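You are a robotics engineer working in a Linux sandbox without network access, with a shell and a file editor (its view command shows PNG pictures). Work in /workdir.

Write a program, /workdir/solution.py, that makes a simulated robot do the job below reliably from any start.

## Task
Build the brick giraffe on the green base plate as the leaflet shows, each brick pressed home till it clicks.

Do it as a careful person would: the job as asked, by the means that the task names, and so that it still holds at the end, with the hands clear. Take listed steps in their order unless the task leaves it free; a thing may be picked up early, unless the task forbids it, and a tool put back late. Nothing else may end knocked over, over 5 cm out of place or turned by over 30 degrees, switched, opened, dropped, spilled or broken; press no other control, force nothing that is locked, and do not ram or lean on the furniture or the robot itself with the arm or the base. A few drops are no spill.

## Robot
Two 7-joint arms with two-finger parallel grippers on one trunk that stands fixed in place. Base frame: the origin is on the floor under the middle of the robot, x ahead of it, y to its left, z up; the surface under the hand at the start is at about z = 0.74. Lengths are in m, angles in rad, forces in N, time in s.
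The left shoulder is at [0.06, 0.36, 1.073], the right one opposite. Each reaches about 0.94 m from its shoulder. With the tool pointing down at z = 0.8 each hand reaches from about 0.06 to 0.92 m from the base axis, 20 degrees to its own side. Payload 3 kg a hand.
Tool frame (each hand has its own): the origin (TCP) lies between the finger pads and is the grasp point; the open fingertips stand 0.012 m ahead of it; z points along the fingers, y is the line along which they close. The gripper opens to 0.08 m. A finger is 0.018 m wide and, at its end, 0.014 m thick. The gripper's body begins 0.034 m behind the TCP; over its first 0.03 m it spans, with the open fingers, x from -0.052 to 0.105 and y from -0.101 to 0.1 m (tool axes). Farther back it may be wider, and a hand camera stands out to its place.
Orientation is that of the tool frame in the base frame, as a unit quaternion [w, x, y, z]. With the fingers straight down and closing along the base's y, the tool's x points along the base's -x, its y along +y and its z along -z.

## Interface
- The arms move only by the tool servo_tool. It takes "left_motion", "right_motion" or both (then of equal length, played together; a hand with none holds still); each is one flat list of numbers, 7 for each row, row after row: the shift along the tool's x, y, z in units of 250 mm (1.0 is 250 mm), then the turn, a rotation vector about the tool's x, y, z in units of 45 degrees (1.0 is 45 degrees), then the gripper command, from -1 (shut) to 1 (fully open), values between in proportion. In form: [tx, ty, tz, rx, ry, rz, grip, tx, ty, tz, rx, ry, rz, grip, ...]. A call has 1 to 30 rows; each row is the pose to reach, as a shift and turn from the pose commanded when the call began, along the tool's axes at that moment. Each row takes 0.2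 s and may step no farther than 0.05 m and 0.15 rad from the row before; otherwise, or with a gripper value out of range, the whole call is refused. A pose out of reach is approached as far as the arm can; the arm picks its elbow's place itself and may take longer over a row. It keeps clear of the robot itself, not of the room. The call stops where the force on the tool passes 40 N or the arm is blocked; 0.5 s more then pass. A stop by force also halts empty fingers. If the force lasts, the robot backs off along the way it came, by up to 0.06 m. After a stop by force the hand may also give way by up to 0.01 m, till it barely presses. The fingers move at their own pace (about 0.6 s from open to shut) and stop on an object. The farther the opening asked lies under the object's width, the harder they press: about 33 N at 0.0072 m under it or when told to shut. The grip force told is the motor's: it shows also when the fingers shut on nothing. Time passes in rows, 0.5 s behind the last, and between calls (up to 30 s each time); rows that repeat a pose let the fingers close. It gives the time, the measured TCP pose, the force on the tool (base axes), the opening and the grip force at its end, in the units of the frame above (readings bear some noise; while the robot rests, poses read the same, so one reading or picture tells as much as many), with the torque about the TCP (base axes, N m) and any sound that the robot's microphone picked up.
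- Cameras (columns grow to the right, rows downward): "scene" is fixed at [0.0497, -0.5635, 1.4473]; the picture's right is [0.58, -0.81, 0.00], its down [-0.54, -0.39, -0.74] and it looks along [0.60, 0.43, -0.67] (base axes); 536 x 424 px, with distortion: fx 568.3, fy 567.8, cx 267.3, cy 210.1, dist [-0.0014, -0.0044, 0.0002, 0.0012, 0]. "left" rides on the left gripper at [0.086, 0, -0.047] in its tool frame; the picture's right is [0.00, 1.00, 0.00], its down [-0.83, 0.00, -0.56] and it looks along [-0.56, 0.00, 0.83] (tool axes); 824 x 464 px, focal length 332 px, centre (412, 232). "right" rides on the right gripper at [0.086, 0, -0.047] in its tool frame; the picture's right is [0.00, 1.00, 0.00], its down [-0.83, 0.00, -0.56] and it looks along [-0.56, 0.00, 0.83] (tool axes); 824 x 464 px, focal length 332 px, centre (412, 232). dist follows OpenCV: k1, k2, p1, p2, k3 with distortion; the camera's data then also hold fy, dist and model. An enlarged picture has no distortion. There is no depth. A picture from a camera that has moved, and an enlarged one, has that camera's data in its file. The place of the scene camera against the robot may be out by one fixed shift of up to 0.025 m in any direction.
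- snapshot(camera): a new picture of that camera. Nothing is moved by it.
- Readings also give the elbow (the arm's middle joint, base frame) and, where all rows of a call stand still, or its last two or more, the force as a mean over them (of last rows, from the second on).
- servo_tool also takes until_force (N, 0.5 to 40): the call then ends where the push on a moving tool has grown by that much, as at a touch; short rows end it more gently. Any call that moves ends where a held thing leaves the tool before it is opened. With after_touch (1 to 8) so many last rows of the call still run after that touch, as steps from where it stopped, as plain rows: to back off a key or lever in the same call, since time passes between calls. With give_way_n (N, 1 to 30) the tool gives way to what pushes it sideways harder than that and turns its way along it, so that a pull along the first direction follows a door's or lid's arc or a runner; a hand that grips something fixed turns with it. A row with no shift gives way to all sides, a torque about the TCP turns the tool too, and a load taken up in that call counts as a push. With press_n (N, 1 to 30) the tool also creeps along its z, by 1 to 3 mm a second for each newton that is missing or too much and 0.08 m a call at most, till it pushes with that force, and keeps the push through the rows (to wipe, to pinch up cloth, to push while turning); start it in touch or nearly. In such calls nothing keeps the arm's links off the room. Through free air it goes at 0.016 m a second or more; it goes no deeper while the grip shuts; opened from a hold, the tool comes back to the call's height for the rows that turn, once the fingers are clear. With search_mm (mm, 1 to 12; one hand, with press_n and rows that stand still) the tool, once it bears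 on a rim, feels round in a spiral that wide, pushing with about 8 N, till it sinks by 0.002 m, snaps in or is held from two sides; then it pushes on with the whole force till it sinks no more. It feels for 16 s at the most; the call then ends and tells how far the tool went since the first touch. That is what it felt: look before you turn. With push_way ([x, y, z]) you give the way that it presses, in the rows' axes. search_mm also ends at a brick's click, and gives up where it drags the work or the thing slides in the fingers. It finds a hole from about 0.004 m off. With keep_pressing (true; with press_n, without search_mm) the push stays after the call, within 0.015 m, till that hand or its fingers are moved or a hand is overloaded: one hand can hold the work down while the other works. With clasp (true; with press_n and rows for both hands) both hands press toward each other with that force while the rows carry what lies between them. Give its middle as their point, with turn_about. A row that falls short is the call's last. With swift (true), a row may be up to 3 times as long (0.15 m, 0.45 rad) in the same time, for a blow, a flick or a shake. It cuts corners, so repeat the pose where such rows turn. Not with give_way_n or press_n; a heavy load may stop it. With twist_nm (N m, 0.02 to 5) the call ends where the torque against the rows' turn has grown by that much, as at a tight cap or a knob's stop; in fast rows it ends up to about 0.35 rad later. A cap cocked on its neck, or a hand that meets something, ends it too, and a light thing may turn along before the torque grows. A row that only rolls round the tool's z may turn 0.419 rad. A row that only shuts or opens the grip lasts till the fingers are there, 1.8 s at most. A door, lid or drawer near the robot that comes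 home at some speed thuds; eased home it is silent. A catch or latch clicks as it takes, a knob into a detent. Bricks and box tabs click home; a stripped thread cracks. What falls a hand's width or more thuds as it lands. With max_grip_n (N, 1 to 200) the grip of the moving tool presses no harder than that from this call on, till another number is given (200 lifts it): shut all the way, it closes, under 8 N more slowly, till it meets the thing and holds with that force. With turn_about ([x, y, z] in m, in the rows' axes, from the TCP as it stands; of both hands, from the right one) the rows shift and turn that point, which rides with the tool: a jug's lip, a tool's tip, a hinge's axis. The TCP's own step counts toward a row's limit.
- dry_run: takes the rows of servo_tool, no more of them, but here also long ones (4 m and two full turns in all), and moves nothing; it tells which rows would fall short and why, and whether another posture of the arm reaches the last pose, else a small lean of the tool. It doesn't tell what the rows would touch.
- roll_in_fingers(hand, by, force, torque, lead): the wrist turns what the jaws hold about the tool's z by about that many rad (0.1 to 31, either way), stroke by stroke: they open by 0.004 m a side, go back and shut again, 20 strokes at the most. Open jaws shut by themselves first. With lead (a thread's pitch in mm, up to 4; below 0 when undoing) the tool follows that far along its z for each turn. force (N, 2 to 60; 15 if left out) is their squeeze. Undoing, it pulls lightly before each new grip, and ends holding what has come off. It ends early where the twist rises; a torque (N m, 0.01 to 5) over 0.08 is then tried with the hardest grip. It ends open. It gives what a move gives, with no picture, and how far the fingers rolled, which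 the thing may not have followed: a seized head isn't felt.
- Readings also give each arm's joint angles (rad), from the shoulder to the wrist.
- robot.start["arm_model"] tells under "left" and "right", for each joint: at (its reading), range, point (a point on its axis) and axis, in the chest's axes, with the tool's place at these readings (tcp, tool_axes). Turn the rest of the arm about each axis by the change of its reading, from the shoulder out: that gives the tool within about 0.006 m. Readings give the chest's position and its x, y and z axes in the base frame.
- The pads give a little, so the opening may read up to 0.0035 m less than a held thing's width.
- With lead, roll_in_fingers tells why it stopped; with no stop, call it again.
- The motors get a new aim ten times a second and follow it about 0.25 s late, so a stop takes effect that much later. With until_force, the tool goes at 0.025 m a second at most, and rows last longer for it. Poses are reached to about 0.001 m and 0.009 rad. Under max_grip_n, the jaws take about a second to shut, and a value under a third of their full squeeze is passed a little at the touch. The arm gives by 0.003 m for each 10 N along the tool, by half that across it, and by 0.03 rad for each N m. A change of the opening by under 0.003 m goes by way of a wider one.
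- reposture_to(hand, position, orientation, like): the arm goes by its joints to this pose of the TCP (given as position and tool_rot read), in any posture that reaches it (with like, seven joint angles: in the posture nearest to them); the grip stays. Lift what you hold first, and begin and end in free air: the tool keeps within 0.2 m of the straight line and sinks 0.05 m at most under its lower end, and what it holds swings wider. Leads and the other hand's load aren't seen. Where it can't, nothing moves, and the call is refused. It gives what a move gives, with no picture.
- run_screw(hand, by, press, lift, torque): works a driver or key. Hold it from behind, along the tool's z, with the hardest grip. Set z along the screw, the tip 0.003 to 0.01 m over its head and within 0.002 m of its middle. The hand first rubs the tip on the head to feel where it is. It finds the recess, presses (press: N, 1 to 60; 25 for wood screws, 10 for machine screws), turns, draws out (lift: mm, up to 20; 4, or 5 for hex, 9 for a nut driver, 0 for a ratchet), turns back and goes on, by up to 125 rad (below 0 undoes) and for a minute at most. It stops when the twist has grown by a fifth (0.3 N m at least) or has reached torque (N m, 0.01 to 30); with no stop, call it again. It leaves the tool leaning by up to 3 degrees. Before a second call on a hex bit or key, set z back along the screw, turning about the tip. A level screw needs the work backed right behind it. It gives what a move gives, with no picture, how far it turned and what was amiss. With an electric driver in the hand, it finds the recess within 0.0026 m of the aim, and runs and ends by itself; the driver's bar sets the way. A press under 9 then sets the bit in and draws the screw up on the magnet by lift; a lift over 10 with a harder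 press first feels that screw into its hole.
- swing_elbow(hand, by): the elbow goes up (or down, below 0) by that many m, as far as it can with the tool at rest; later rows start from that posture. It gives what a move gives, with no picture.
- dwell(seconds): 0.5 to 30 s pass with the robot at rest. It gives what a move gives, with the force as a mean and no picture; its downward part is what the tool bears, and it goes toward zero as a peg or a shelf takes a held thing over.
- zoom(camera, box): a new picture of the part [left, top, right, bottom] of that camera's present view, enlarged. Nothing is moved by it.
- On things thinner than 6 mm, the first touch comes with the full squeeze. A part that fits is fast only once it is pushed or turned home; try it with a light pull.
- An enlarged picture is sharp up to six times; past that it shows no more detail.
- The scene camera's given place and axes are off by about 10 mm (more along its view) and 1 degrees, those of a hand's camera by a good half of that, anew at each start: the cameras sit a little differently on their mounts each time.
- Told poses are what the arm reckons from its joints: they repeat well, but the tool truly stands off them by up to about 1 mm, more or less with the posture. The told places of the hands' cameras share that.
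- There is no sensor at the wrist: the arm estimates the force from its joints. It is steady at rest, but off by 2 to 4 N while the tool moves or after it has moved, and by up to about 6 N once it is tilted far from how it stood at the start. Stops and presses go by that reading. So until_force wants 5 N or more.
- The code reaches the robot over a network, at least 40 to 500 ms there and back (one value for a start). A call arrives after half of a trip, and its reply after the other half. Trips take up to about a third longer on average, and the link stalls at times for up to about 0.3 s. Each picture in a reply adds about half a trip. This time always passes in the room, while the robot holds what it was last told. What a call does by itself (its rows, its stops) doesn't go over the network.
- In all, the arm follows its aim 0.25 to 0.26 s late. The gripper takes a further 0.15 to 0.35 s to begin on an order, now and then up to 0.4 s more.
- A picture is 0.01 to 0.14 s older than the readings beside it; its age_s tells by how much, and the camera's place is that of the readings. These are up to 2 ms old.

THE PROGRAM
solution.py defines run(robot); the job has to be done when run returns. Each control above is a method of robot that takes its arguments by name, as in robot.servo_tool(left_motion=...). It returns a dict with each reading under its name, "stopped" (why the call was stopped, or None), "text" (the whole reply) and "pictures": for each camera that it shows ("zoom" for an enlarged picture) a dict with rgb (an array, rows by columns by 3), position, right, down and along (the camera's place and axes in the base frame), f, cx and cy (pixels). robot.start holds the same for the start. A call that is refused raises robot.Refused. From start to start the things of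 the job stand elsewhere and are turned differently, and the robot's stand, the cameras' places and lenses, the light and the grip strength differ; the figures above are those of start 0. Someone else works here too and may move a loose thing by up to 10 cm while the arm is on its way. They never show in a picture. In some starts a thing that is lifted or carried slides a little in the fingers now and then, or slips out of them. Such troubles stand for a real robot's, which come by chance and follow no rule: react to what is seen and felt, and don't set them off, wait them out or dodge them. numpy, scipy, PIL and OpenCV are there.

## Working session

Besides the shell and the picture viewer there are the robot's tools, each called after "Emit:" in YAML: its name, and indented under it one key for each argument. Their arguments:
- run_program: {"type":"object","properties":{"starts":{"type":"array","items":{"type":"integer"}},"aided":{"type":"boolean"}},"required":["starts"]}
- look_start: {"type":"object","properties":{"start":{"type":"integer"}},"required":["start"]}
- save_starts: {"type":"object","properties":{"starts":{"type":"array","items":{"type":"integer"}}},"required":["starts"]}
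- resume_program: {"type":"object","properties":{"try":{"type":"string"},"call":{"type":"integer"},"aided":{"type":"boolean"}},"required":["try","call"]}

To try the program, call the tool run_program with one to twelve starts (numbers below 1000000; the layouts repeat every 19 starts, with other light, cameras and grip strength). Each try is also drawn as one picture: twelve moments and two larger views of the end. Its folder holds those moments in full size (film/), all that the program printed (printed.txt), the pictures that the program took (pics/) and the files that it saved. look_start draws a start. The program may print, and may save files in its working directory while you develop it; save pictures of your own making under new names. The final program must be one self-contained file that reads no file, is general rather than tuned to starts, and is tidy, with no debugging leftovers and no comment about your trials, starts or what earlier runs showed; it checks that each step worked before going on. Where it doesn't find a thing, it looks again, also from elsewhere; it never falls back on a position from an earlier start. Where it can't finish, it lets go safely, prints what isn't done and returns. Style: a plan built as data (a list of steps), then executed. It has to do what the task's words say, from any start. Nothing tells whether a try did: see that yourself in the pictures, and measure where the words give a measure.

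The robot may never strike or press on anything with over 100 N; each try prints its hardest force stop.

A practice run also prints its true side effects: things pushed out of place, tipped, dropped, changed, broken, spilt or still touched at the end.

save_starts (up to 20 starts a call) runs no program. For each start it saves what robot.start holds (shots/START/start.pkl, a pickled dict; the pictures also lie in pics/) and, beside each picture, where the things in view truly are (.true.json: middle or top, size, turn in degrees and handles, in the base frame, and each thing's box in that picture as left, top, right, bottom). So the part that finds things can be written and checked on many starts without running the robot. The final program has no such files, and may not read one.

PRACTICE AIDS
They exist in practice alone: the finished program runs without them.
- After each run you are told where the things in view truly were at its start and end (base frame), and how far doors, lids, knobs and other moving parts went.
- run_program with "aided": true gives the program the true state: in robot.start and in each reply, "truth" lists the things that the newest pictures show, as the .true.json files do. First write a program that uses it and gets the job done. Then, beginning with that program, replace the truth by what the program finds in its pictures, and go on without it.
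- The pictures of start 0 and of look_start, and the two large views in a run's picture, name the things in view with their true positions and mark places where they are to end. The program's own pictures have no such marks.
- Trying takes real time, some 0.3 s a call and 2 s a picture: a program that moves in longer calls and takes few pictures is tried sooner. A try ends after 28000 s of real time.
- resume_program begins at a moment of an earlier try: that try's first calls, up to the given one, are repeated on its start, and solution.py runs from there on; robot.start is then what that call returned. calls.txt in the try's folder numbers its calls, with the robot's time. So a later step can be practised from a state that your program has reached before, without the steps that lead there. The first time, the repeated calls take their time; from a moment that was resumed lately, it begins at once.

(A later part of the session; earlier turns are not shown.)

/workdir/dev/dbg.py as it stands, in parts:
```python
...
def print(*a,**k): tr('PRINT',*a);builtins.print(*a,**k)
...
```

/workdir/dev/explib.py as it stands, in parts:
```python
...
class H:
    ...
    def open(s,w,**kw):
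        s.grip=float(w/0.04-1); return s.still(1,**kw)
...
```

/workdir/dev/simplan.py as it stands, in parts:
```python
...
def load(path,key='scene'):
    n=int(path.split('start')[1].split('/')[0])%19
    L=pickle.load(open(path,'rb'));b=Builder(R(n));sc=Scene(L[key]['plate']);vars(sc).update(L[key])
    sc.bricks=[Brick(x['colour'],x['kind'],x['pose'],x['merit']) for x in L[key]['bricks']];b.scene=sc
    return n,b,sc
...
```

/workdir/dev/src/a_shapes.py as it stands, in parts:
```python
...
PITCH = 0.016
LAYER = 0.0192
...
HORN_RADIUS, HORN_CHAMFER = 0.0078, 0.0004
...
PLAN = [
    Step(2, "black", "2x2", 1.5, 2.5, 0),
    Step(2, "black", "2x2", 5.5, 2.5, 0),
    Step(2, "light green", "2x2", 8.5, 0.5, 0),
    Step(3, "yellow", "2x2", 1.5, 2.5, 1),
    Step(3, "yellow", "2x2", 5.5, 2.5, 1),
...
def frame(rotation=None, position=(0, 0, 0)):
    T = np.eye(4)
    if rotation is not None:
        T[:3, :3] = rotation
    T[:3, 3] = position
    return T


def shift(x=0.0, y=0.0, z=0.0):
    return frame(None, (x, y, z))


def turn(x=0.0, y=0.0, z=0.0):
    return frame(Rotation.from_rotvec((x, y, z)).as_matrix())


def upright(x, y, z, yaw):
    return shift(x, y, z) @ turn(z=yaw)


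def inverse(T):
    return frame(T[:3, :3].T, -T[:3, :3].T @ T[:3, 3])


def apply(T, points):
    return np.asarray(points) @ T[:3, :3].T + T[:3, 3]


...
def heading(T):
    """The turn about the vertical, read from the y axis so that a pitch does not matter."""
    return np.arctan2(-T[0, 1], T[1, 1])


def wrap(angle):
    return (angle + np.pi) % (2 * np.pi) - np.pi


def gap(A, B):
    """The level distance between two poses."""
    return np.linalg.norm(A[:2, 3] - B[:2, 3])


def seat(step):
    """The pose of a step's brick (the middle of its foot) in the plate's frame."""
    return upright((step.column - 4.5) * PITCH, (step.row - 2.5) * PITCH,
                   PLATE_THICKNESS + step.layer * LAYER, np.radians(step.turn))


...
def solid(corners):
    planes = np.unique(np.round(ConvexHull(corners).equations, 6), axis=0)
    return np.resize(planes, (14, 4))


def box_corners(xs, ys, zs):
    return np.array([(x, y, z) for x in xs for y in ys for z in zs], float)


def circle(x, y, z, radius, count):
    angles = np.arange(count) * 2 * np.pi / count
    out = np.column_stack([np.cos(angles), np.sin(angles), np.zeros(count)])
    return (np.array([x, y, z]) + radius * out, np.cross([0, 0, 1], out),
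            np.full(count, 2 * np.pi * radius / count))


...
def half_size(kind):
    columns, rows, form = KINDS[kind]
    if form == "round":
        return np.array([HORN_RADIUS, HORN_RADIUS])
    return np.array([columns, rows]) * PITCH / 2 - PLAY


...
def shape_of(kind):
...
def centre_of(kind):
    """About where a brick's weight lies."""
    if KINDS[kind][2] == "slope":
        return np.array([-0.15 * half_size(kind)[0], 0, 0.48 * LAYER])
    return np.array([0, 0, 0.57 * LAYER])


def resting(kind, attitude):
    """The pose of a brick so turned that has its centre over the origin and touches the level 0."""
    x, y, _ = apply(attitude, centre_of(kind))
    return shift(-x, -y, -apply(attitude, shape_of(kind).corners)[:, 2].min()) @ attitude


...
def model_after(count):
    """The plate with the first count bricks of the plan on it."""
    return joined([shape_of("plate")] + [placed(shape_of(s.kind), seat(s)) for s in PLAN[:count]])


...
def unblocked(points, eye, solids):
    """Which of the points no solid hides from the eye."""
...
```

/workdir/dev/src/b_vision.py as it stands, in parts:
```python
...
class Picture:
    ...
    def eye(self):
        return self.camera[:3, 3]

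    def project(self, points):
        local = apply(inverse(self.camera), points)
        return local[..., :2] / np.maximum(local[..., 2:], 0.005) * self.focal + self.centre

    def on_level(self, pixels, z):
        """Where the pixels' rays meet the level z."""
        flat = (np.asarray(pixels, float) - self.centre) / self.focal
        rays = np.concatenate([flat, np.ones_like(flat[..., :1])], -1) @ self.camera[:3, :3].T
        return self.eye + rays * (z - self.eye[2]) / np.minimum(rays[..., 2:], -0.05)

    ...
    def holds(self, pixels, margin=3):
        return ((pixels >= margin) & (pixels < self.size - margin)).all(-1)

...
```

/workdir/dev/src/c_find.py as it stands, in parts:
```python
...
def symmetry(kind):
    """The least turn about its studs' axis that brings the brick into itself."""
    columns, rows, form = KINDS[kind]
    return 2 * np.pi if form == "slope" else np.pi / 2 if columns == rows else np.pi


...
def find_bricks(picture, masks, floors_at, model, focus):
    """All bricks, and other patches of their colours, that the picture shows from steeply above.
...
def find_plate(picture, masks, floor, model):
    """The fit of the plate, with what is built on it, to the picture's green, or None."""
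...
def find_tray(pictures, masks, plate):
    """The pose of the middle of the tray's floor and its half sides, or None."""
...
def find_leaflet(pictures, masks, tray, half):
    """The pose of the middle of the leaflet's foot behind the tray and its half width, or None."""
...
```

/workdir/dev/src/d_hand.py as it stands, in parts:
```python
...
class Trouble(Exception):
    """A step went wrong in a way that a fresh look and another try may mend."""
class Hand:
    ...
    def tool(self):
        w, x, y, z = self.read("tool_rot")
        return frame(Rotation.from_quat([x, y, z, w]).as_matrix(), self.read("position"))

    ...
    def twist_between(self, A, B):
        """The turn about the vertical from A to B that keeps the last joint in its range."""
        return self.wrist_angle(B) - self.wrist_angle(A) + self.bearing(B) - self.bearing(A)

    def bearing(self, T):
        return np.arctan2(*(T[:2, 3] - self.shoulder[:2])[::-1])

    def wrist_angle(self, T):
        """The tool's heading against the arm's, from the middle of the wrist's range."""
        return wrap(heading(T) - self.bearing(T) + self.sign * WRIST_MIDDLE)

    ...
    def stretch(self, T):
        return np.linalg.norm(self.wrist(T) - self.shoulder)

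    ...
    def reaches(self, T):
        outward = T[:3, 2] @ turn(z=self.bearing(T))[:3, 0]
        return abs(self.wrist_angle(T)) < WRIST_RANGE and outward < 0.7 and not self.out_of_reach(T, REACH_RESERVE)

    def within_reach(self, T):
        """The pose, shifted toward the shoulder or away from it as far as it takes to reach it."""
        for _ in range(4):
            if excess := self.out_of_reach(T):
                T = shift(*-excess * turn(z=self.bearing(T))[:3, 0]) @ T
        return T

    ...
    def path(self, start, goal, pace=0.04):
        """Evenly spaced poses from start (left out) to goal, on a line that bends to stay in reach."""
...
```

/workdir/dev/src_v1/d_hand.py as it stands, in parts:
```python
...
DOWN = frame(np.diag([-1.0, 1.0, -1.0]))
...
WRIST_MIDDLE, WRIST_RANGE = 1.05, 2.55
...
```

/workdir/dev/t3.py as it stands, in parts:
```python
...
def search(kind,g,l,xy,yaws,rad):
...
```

```bash
cd /workdir; grep -ho "HEARD .*" runs/010_start*/trace.txt | sort | uniq -c | sort -rn | head; python3 - <<'E'
import re,glob,collections,numpy as np
D=collections.defaultdict(list)
for f in glob.glob('runs/010_start*/trace.txt'):
    cur=None
    for l in open(f):
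        m=re.search(r' pick (left|right) (.*?) \[',l)
        if m: cur=m.group(2)
        m=re.search(r'locate pinpoint sup ([\d.-]+)',l)
        if m: D[cur].append(float(m.group(1)))
for k,v in D.items(): print(k,np.sort(v)[:12],np.median(v))
E
```

```text
    126 HEARD click
      2 HEARD thud
      2 HEARD pop, pop
      2 HEARD pop
      1 HEARD pop, pop, pop, pop, pop
      1 HEARD pop, pop, click, thud
      1 HEARD pop, click
      1 HEARD click, pop, pop, pop, pop, pop, pop, pop
      1 HEARD click, pop, pop, pop, pop
      1 HEARD click, pop, pop, click
black 2x2 [0.77 0.79 0.8  0.8  0.8  0.81 0.81 0.82 0.82 0.83 0.83 0.83] 0.82
light green 2x2 [0.83 0.84 0.85 0.86 0.87 0.88 0.88 0.9  0.91] 0.87
black horn [0.04 0.78 0.8  0.8  0.81 0.81 0.81 0.82 0.84 0.85 0.88] 0.81
yellow 2x2 [0.06 0.83 0.83 0.83 0.83 0.83 0.84 0.84 0.85 0.85 0.85 0.85] 0.87
yellow 2x6 [0.86 0.87 0.87 0.88 0.89 0.89 0.9  0.9 ] 0.885
brown 2x2 [0.42 0.44 0.44 0.45 0.45 0.75 0.8  0.8  0.81 0.81 0.82 0.82] 0.83
yellow 2x2 slope [0.85 0.85 0.86 0.86 0.86 0.87 0.87 0.88 0.88 0.88 0.88 0.88] 0.88
yellow 2x3 [0.85 0.86 0.87 0.88 0.88 0.89 0.89 0.9  0.91] 0.88
yellow 2x3 slope [0.27 0.78 0.81 0.81 0.82 0.82 0.85 0.85 0.85 0.86] 0.82
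```

```bash
cd /workdir; cat > dev/src/e_scene.py <<'E'
# ----------------------------------------------------------------- the scene and the room in it

TRAY_THICKNESS = 0.009
RIM_WIDTH, RIM_HEIGHT = 0.008, 0.004
LEAFLET_LENGTH, LEAFLET_LEAN = 0.3, np.radians(30)
FOREARM_DEPTH, FOREARM_WIDTH = 0.075, 0.12


def grid(half, z, spacing):
    return box_corners(*(np.linspace(-h, h, 2 + int(2 * h / spacing)) for h in half), np.atleast_1d(z))


def height_of(kind):
    return shape_of(kind).corners[:, 2].max()


@functools.cache
def cover_of(kind, level=True):
    """Points all over the top of a brick, or all over it where it is not level; a patch of
    unknown kind counts as large."""
    if kind is None:
        return grid((0.02, 0.02), 2 * PITCH, 0.006)
    if not level:
        return grid(half_size(kind), np.linspace(0, height_of(kind), 4), 0.006)
    if kind == "horn":
        return circle(0, 0, height_of(kind), HORN_RADIUS, 16)[0]
    return grid(half_size(kind), height_of(kind), 0.006)


def over(pose, kind, point, margin):
    """Whether the point lies over the foot of a brick of that kind and pose."""
    return (abs(apply(inverse(pose), point)[:2]) < half_size(kind) + margin).all()


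def one_and_the_same(a, b):
    """Whether two sightings lie so close that they cannot be of two bricks."""
    margin = 0.006 if a.kind and b.kind else 0.014
    return any(over(p.pose, p.kind or "2x2", q.centre, margin) and abs((q.centre - p.centre) @ p.pose[:3, 2]) < LAYER
               for p, q in ((a, b), (b, a)))


def hand_boxes(shut, opened, margin=0.0, load=None):
    """The low and high corners of boxes, endless toward the wrist, that hold the hand with its
    fingers anywhere between two openings, and its load (corners in the tool's frame)."""
    boxes = [((-0.055, -0.105), (0.048, 0.105), -0.03), ((0.0, -0.038), (0.109, 0.038), -0.03),
             ((-0.095, -0.095), (0.095, 0.095), -0.09)]
    for front, thickness in ((0.0128, 0.0163), (-0.004, 0.021), (-0.012, 0.028), (-0.022, 0.038)):
        inner, outer = shut / 2, opened / 2 + thickness
        boxes += [((-0.0113, inner), (0.0113, outer), front), ((-0.0113, -outer), (0.0113, -inner), front)]
    if load is not None:
        boxes.append((load[:, :2].min(0), load[:, :2].max(0), load[:, 2].max()))
    return (np.array([(*low, -np.inf) for low, _, _ in boxes]) - margin,
            np.array([(*high, front) for _, high, front in boxes]) + margin)


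def front_corners(boxes):
    low, high = boxes
    return np.vstack([np.column_stack([x[:, 0], y[:, 1], high[:, 2]]) for x, y in product((low, high), repeat=2)])


def clearance(boxes, local):
    """The least distance, up to 0.01 m, from the boxes to points in the tool's frame."""
    outside = np.maximum(np.maximum(boxes[0] - local[:, None], local[:, None] - boxes[1]), 0)
    return np.sqrt((outside ** 2).sum(2).min(initial=0.01 ** 2))


class Scene:
    """What is known of the things on the table, and the tool poses at which something went wrong."""

    def __init__(self, plate):
        self.plate, self.built, self.bricks, self.mishaps = plate, 0, [], []
        self.tray = self.tray_half = self.leaflet = self.fixtures = None

    def note_furniture(self, pictures, masks):
        """Finds the tray, and tells whether it did, and the leaflet; where that is not seen, a wide
        one right behind the tray stands for it."""
        found = find_tray(pictures, masks, self.plate)
        if found is None:
            return False
        self.tray, self.tray_half = found
        a, b = self.tray_half + RIM_WIDTH / 2
        rims = [apply(shift(x, y), grid(half, RIM_HEIGHT, 0.006)) for side in (-1, 1)
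                for x, y, half in ((side * a, 0, (RIM_WIDTH / 2, b)), (0, side * b, (a, RIM_WIDTH / 2)))]
        foot, half_width = find_leaflet(pictures, masks, *found) or (self.tray @ shift(a + 0.03), b + 0.1)
        sheet = foot @ shift(z=-TRAY_THICKNESS) @ turn(y=LEAFLET_LEAN - np.pi / 2) @ shift(LEAFLET_LENGTH / 2)
        half = LEAFLET_LENGTH / 2, max(half_width, 0.21) + 0.01
        self.leaflet = apply(sheet, grid(half, (-0.01, 0), 1))
        self.fixtures = np.vstack([apply(self.tray, np.vstack(rims)), apply(sheet, grid(half, 0.003, 0.012))])
        return True

    def note_plate(self, views):
        """Follows the plate if the pictures, with their masks, show that it has been moved."""
        model = model_after(self.built)
        fits = [find_plate(*view, self.plate[2, 3], model) for view in views
                if view[0].holds(view[0].project(self.plate[:3, 3]), 0)]
        if any(fits):
            pose = max(filter(None, fits), key=merit_of).pose
            if self.built == 0 and pose[:3, 0] @ self.plate[:3, 0] < 0:
                pose = pose @ turn(z=np.pi)
            if gap(pose, self.plate) > 0.003 or abs(wrap(heading(pose) - heading(self.plate))) > 0.03:
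                self.plate = upright(*pose[:2, 3], self.plate[2, 3], heading(pose))

    def note_bricks(self, picture, masks, focus=None):
        """Takes in the loose bricks of a picture; of two views of one brick the better counts."""
        for brick in find_bricks(picture, masks, self.floors, self.model(), focus):
            if unblocked(brick.centre[None], picture.eye, solid(self.leaflet)[None])[0]:
                brick.pose = self.grounded(picture, brick.kind or "2x2", brick.pose)
                twins = [b for b in self.bricks if one_and_the_same(b, brick)]
                if all(brick.merit > b.merit for b in twins):
                    self.bricks = [b for b in self.bricks if b not in twins] + [brick]

    def model(self):
        """The corners of each brick that is built in."""
        return [apply(self.plate @ seat(step), shape_of(step.kind).corners) for step in PLAN[:self.built]]

    def level(self, points):
        """The height of the tray's floor or of the table under the points."""
        on_tray = (abs(apply(inverse(self.tray), points)[..., :2]) < self.tray_half + RIM_WIDTH - 0.002).all(-1)
        return self.tray[2, 3] - TRAY_THICKNESS * ~on_tray

    def floors(self, picture, pixel):
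        """The heights on which a brick seen at the pixel may rest: the ground, then the model's tops."""
        uppermost = {(step.column, step.row): step for step in PLAN[:self.built]}.values()
        found = [self.level(picture.on_level(pixel, self.tray[2, 3] + LAYER / 2))]
        for pose, kind in [(self.plate, "plate")] + [(self.plate @ seat(step), step.kind) for step in uppermost]:
            top = pose[2, 3] + height_of(kind)
            if over(pose, kind, picture.on_level(pixel, top + LAYER / 2), 0.004):
                found.append(top)
        return found

    def grounded(self, picture, kind, pose):
        """A brick's pose, slid along the line of sight till it rests on the nearest floor."""
        corners, centre = apply(pose, shape_of(kind).corners), apply(pose, centre_of(kind))
        low, pixel = corners[:, 2].min(), picture.project(centre)
        ground = self.level(corners[corners[:, 2] < low + 0.001].mean(0))
        floor = min([ground] + self.floors(picture, pixel)[1:], key=lambda z: abs(z - low))
        return shift(*picture.on_level(pixel, floor + centre[2] - low) - centre) @ pose

    def astray(self, brick):
        """Whether the brick has fallen over or lies on the plate."""
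        return brick.pose[2, 2] < 0.995 or over(self.plate, "plate", brick.centre, 0.005)

    def stock(self):
        """For each colour and kind, how many more bricks are known than the plan still needs."""
        stock = Counter((brick.colour, brick.kind) for brick in self.bricks)
        stock.subtract((step.colour, step.kind) for step in PLAN[self.built:])
        return stock

    def doubtful(self):
        """The patches and spare bricks that have the colour of a missing brick, the likeliest first."""
        stock = self.stock()
        colours = {colour for colour, _ in -stock}
        found = [b for b in self.bricks if b.colour in colours and stock[b.colour, b.kind] > 0 and not b.checked
                 and (abs(apply(inverse(self.tray), b.centre)[:2]) < self.tray_half + 0.25).all()]
        return sorted(found, key=lambda b: (b.merit, gap(b.pose, self.tray)))

    def parking(self, hand):
        """A place to wait over the tray's end, where neither the other arm nor a wall is."""
        y = self.tray[1, 3] + hand.sign * (self.tray_half[1] + 0.05)
        return upright(0.46, np.clip(y, -0.5, 0.5), 1.1, 0) @ DOWN

    def open_to(self, hand, pose):
        """Whether the place lies well clear of where the other hand waits."""
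        return hand.sign * (pose[1, 3] - self.tray[1, 3]) > 0.24 - self.tray_half[1]

    def went_wrong_at(self, T):
        """Whether the hand has had a mishap in this pose, or in it turned half round."""
        return any(np.linalg.norm(T[:3, 3] - M[:3, 3]) < 0.0028 and abs(T[:3, 1] @ M[:3, 1]) > 0.99
                   and T[:3, 2] @ M[:3, 2] > 0.99 for M in self.mishaps)

    def obstacles(self, without=(), built=None):
        """Points on top of everything but the given bricks, with so many steps built."""
        steps = PLAN[:self.built if built is None else built]
        return np.vstack([self.fixtures, apply(self.plate, cover_of("plate"))]
                         + [apply(self.plate @ seat(step), cover_of(step.kind)) for step in steps]
                         + [apply(b.pose, cover_of(b.kind, b.pose[2, 2] > 0.995)) for b in self.bricks if b not in without])

    def room(self, hand, T, boxes, obstacles):
        """How much room the hand at T and its forearm leave, up to 0.01 m; 0 where they touch."""
        corners = apply(T, front_corners(boxes))
        if (corners[:, 2] < self.level(corners)).any():
            return 0.0
        wrist = hand.wrist(T)
        tall = obstacles[obstacles[:, 2] > wrist[2] - FOREARM_DEPTH, :2] - wrist[:2]
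        back = -turn(z=hand.bearing(T))[:2, 0]
        if (np.linalg.norm(tall - np.clip(tall @ back, 0, 0.3)[:, None] * back, axis=1) < FOREARM_WIDTH).any():
            return 0.0
        near = (obstacles[:, 2] > corners[:, 2].min() - 0.01) & (abs(obstacles[:, :2] - T[:2, 3]) < 0.25).all(1)
        return clearance(boxes, apply(inverse(T), obstacles[near]))

    def route(self, hand, goal, load=None):
        """The corners of the lowest free way from where the hand is to the goal."""
        start, obstacles = hand.tool, self.obstacles()
        boxes = hand_boxes(0, max(hand.opening, hand.asked_opening), 0.012, load)
        for height in np.arange(min(start[2, 3], goal[2, 3]), 1.25, 0.02):
            ends = [hand.within_reach(shift(z=height - T[2, 3]) @ T) if height > T[2, 3] else T for T in (start, goal)]
            if all(self.room(hand, T, boxes, obstacles) for T in hand.path(*ends, pace=0.015)):
                return [T for T in ends if T is not start and T is not goal] + [goal]
        raise Trouble("there is no free way for the hand")
E
cat > dev/src/f_planner.py <<'E'


# ------------------------------------------------------------------------------- choosing grasps

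GRIP_HEIGHT = 0.0185
HOVER = 0.04

# The tool's pose in a brick's frame, how awkward that is, and the pose over the ground in which
# the brick is let go again.
Grip = namedtuple("Grip", "pose cost rest", defaults=(np.eye(4),))
# A grip on a brick that is first turned into itself (spin), and the opening on the way down.
Grasp = namedtuple("Grasp", "hand brick spin grip opening cost")


def width_of(kind, grip):
    return np.r_[2 * half_size(kind), height_of(kind)][abs(grip[:3, 1]).argmax()]


def grips(quarter_turns, offsets, lifts, pitches=(0,)):
    return [Grip(shift(x, 0, GRIP_HEIGHT + lift) @ turn(z=k * np.pi / 2) @ turn(y=pitch) @ DOWN,
                 abs(pitch) + 40 * lift - 180 * min(lift, 0) + 10 * abs(x - offsets[0]))
            for pitch in pitches for lift in lifts for x in offsets for k in quarter_turns]


@functools.cache
def pressing_grips(step):
    return grips((0, 1, 2, 3) if step.kind in ("2x2", "horn") else (0, 2), [step.grip], (0, 0.003))


@functools.cache
def carrying_grips(kind):
    """Grips that may also be off centre, lengthwise, high (beside the rim) or pitched (far away)."""
    lifts, pitches = (0, 0.004, 0.008), (0, -0.2, 0.2, -0.37, 0.37, 0.55, 0.7)
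    if "slope" in kind:
        back = -half_size(kind)[0]
        return grips((0, 2), (back + 0.012, back + 0.007), lifts, pitches) + grips((1, 3), (0,), (-0.004,))
    if kind == "2x6":
        return grips((0,), (0, -0.02, 0.02, -0.036, 0.036), lifts, pitches)
    return grips((0, 1) if kind == "2x3" else (0,), (0,), lifts, pitches)


def tips(kind, attitude):
    """The turns about y that make a brick so turned topple toward its foot when let go, with their
    cost; no turn at all, which only gets it into the open, is the last resort."""
    angles = np.arange(0, np.pi, 0.035)
    corners = apply(attitude, shape_of(kind).corners - centre_of(kind))
    heights = (np.outer(np.sin(angles), corners[:, 0]) - np.outer(np.cos(angles), corners[:, 2])).max(1)
    sunk, found = np.maximum.accumulate(heights) - heights, [(0, 4)]
    for depth, cost in ((0.0014, 0), (0.0005, 0.4)):
        past = (sunk > depth).argmax()
        rest = angles[past + (np.diff(heights[past:], append=1) > 0).argmax()]
        gain = (turn(y=rest) @ attitude)[2, 2] - attitude[2, 2]
        if past and gain > (-0.1 if kind == "2x6" else 0.3):
            found.append((angles[past], cost + 1.5 * (gain < 0.3)))
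    return found


def tumbling_grips(brick):
    """Grips across a level axis of a fallen brick, about which the wrist then tips it over."""
    kind, found = brick.kind, []
    for axis in np.vstack([np.eye(3), -np.eye(3)]):
        across = brick.pose[:3, :3] @ axis
        if abs(across[2]) > 0.4 or (axis[2] and kind != "2x6") or (axis[0] and kind == "2x6"):
            continue
        ahead = np.cross(across, [0, 0, 1]) / np.linalg.norm(across[:2])
        attitude = frame(np.array([ahead, across, np.cross(ahead, across)]) @ brick.pose[:3, :3])
        lying, width = resting(kind, attitude), abs(axis) @ np.r_[2 * half_size(kind), height_of(kind)]
        corners, boxes = apply(lying, shape_of(kind).corners), hand_boxes(width, width + 0.012)
        offsets = (0,) if "slope" in kind else (0, min(corners[:, 0].min() + 0.012, -0.005))
        heights = {0.0175, *(max(0.0175, corners[:, 2].max() - depth) for depth in (0, 0.008))}
        options = [(angle, cost, resting(kind, turn(y=angle) @ attitude)) for angle, cost in tips(kind, attitude)]
        for x, z, pitch, half in product(offsets, heights, np.arange(-0.9, 0.1, 0.15), (0, np.pi)):
            grip = inverse(lying) @ shift(x, 0, z) @ turn(y=pitch) @ turn(z=half) @ DOWN
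            if apply(inverse(grip), shape_of(kind).corners)[:, 2].min() < -0.028:
                continue
            for angle, cost, rest in options:
                drop = max(0.0045 - apply(rest @ grip, front_corners(boxes))[:, 2].min(), 0)
                if drop < 0.016:
                    found.append(Grip(grip, cost + 0.4 * abs(pitch) + 50 * drop + 10 * abs(x), shift(z=drop) @ rest))
    return found


def awkwardness(hand, T):
    """Grows toward the ends of the arm's reach and of the wrist's range."""
    return 6 * max(hand.stretch(T) - 0.64, 0) + 0.3 * max(abs(hand.wrist_angle(T)) - 1.6, 0)


def grasps(scene, hands, brick, choices, obstacles):
    """The ways to take the brick with one of the grips, the more promising first."""
    options, least = [], np.pi / 6 if brick.kind == "horn" else symmetry(brick.kind)
    spins = [turn(z=a) for a in np.arange(0, 6.2 if brick.stands else 0.1, least)]
    for hand in hands:
        if scene.open_to(hand, brick.pose):
            options += [Grasp(hand, brick, spin, grip, None, grip.cost + awkwardness(hand, T))
                        for grip in choices for spin in spins if hand.reaches(T := brick.pose @ spin @ grip.pose)]
    for grasp in sorted(options, key=lambda option: option.cost):
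        T, width = brick.pose @ grasp.spin @ grasp.grip.pose, width_of(brick.kind, grasp.grip.pose)
        for spare in (0.014, 0.007):
            room = scene.room(grasp.hand, T, hand_boxes(width, width + spare), obstacles)
            if room and not scene.went_wrong_at(T):
                tightness = 60 * max(0.003 - room, 0) + 40 * (0.014 - spare)
                yield grasp._replace(opening=width + spare, cost=grasp.cost + tightness)
                break


def fits(scene, hand, kind, pose, grip, obstacles):
    """Whether the hand can bring a brick to the pose and open there."""
    T, width = pose @ grip, width_of(kind, grip)
    return (hand.reaches(T) and hand.reaches(shift(z=HOVER) @ T) and scene.open_to(hand, T)
            and scene.room(hand, T, hand_boxes(width, width + 0.012), obstacles) > 0)


def building_grasps(scene, hands, brick, index):
    """The grasps with which a hand can both take the brick and press it on, as that step of the plan."""
    step, obstacles = PLAN[index], scene.obstacles([brick], index)
    goal = scene.plate @ seat(step)
    for hand in hands if brick.stands else ():
        choices = [grip._replace(cost=grip.cost + awkwardness(hand, goal @ grip.pose)) for grip in pressing_grips(step)
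                   if fits(scene, hand, step.kind, goal, grip.pose, obstacles)]
        for grasp in grasps(scene, [hand], brick, choices, obstacles):
            start, end = brick.pose @ grasp.spin @ grasp.grip.pose, goal @ grasp.grip.pose
            twist = abs(hand.twist_between(hand.tool, start)) + abs(hand.twist_between(start, end))
            waiting = hand.tool[2, 3] > 1.07
            yield grasp._replace(cost=grasp.cost + 0.04 * twist + 0.2 * waiting + gap(start, end))


def carrying_grasps(scene, hands, brick, built=None, without=()):
    """The few best grasps that only have to lift the brick, or to tip a fallen one; the best first."""
    choices = carrying_grips(brick.kind) if brick.stands else tumbling_grips(brick)
    found = grasps(scene, hands, brick, choices, scene.obstacles([brick, *without], built))
    return sorted(islice(found, 4), key=lambda grasp: grasp.cost)


def free_spots(scene, hand, brick, grip, for_long):
    """Poses on the tray where the hand can let the brick go: near the plate or, if it is to lie
    there for long, on the hand's own side and clear of the giraffe to come."""
    obstacles = scene.obstacles([brick], len(PLAN) if for_long else None)
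    spots = apply(scene.tray, grid(scene.tray_half - 0.035, 0, 0.02))
    need = np.linalg.norm(half_size(brick.kind)) + (0.012 if grip.rest[2, 2] > 0.995 else 0.03)
    spots = spots[cKDTree(obstacles[:, :2]).query(spots[:, :2])[0] > need]
    wish = scene.plate[:3, 3] + for_long * np.array([-0.05, 0.25 * hand.sign, 0])
    for spot in sorted(spots, key=lambda p: np.linalg.norm(p - wish)):
        for angle in (0, 0.8, -0.8, 1.6, -1.6):
            yaw = hand.bearing(shift(*spot)) - hand.sign * WRIST_MIDDLE + angle - heading(grip.rest @ grip.pose)
            pose = upright(*spot, yaw) @ grip.rest
            if fits(scene, hand, brick.kind, pose, grip.pose, obstacles) and not scene.went_wrong_at(pose @ grip.pose):
                yield pose


def handy(scene, hands, brick):
    """Whether the brick can be built in from where it lies, however late that may be."""
    steps = [k for k, step in enumerate(PLAN) if (step.colour, step.kind) == (brick.colour, brick.kind)]
    return any(building_grasps(scene, hands, brick, steps[-1]))


def endangered(scene, hands, brick, next_brick):
    """Whether building the next brick in would make it harder to get at this one."""
    now = carrying_grasps(scene, hands, brick)
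    later = carrying_grasps(scene, hands, brick, scene.built + 1, [next_brick])
    return bool(now) and (not later or later[0].cost > now[0].cost + 0.15)


def better_place(scene, hands, brick, needed):
    """A grasp and a free spot for the brick, from which it can be built in if it is needed now; or None."""
    lying, for_long = brick.pose, not (needed and brick.stands)
    options = [grasp for hand in hands for grasp in carrying_grasps(scene, [hand], brick)[:2]]
    try:
        for grasp in sorted(options, key=lambda option: option.cost):
            for brick.pose in free_spots(scene, grasp.hand, brick, grasp.grip, for_long):
                if gap(brick.pose, lying) > 0.08 if for_long else any(building_grasps(scene, hands, brick, scene.built)):
                    return grasp, brick.pose
    finally:
        brick.pose = lying
    return None


def next_action(scene, hands):
    """The grasp to make next and the spot to let that brick go at; with no spot it is built in."""
    step = PLAN[scene.built]
    known = [b for b in scene.bricks if b.kind]
    wanted = [b for b in known if (b.colour, b.kind) == (step.colour, step.kind)]
    if not wanted:
        raise Trouble(f"no {step.colour} {step.kind} is to be seen")
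    strays = [b for b in known if scene.astray(b)]
    awkward = [b for b in known if b.stands and not handy(scene, hands, b)]
    direct = min((grasp for brick in wanted for grasp in building_grasps(scene, hands, brick, scene.built)),
                 key=lambda grasp: grasp.cost - 0.5 * (grasp.brick in awkward) - 5 * (grasp.brick in strays), default=None)
    if direct:
        to_move = strays + [b for b in awkward if endangered(scene, hands, b, direct.brick)]
    else:
        distance = {b: min(gap(b.pose, w.pose) for w in wanted) for b in known}
        to_move = strays + sorted((b for b in known if distance[b] < 0.12), key=lambda b: (distance[b], gap(b.pose, scene.plate)))
    for brick in to_move:
        if not (direct and brick is direct.brick):
            if found := better_place(scene, hands, brick, not direct and brick in wanted):
                return found
    if direct:
        return direct, None
    scene.mishaps = []
    raise Trouble(f"no {step.colour} {step.kind} can be taken")
E
```

```text
(no output)
```

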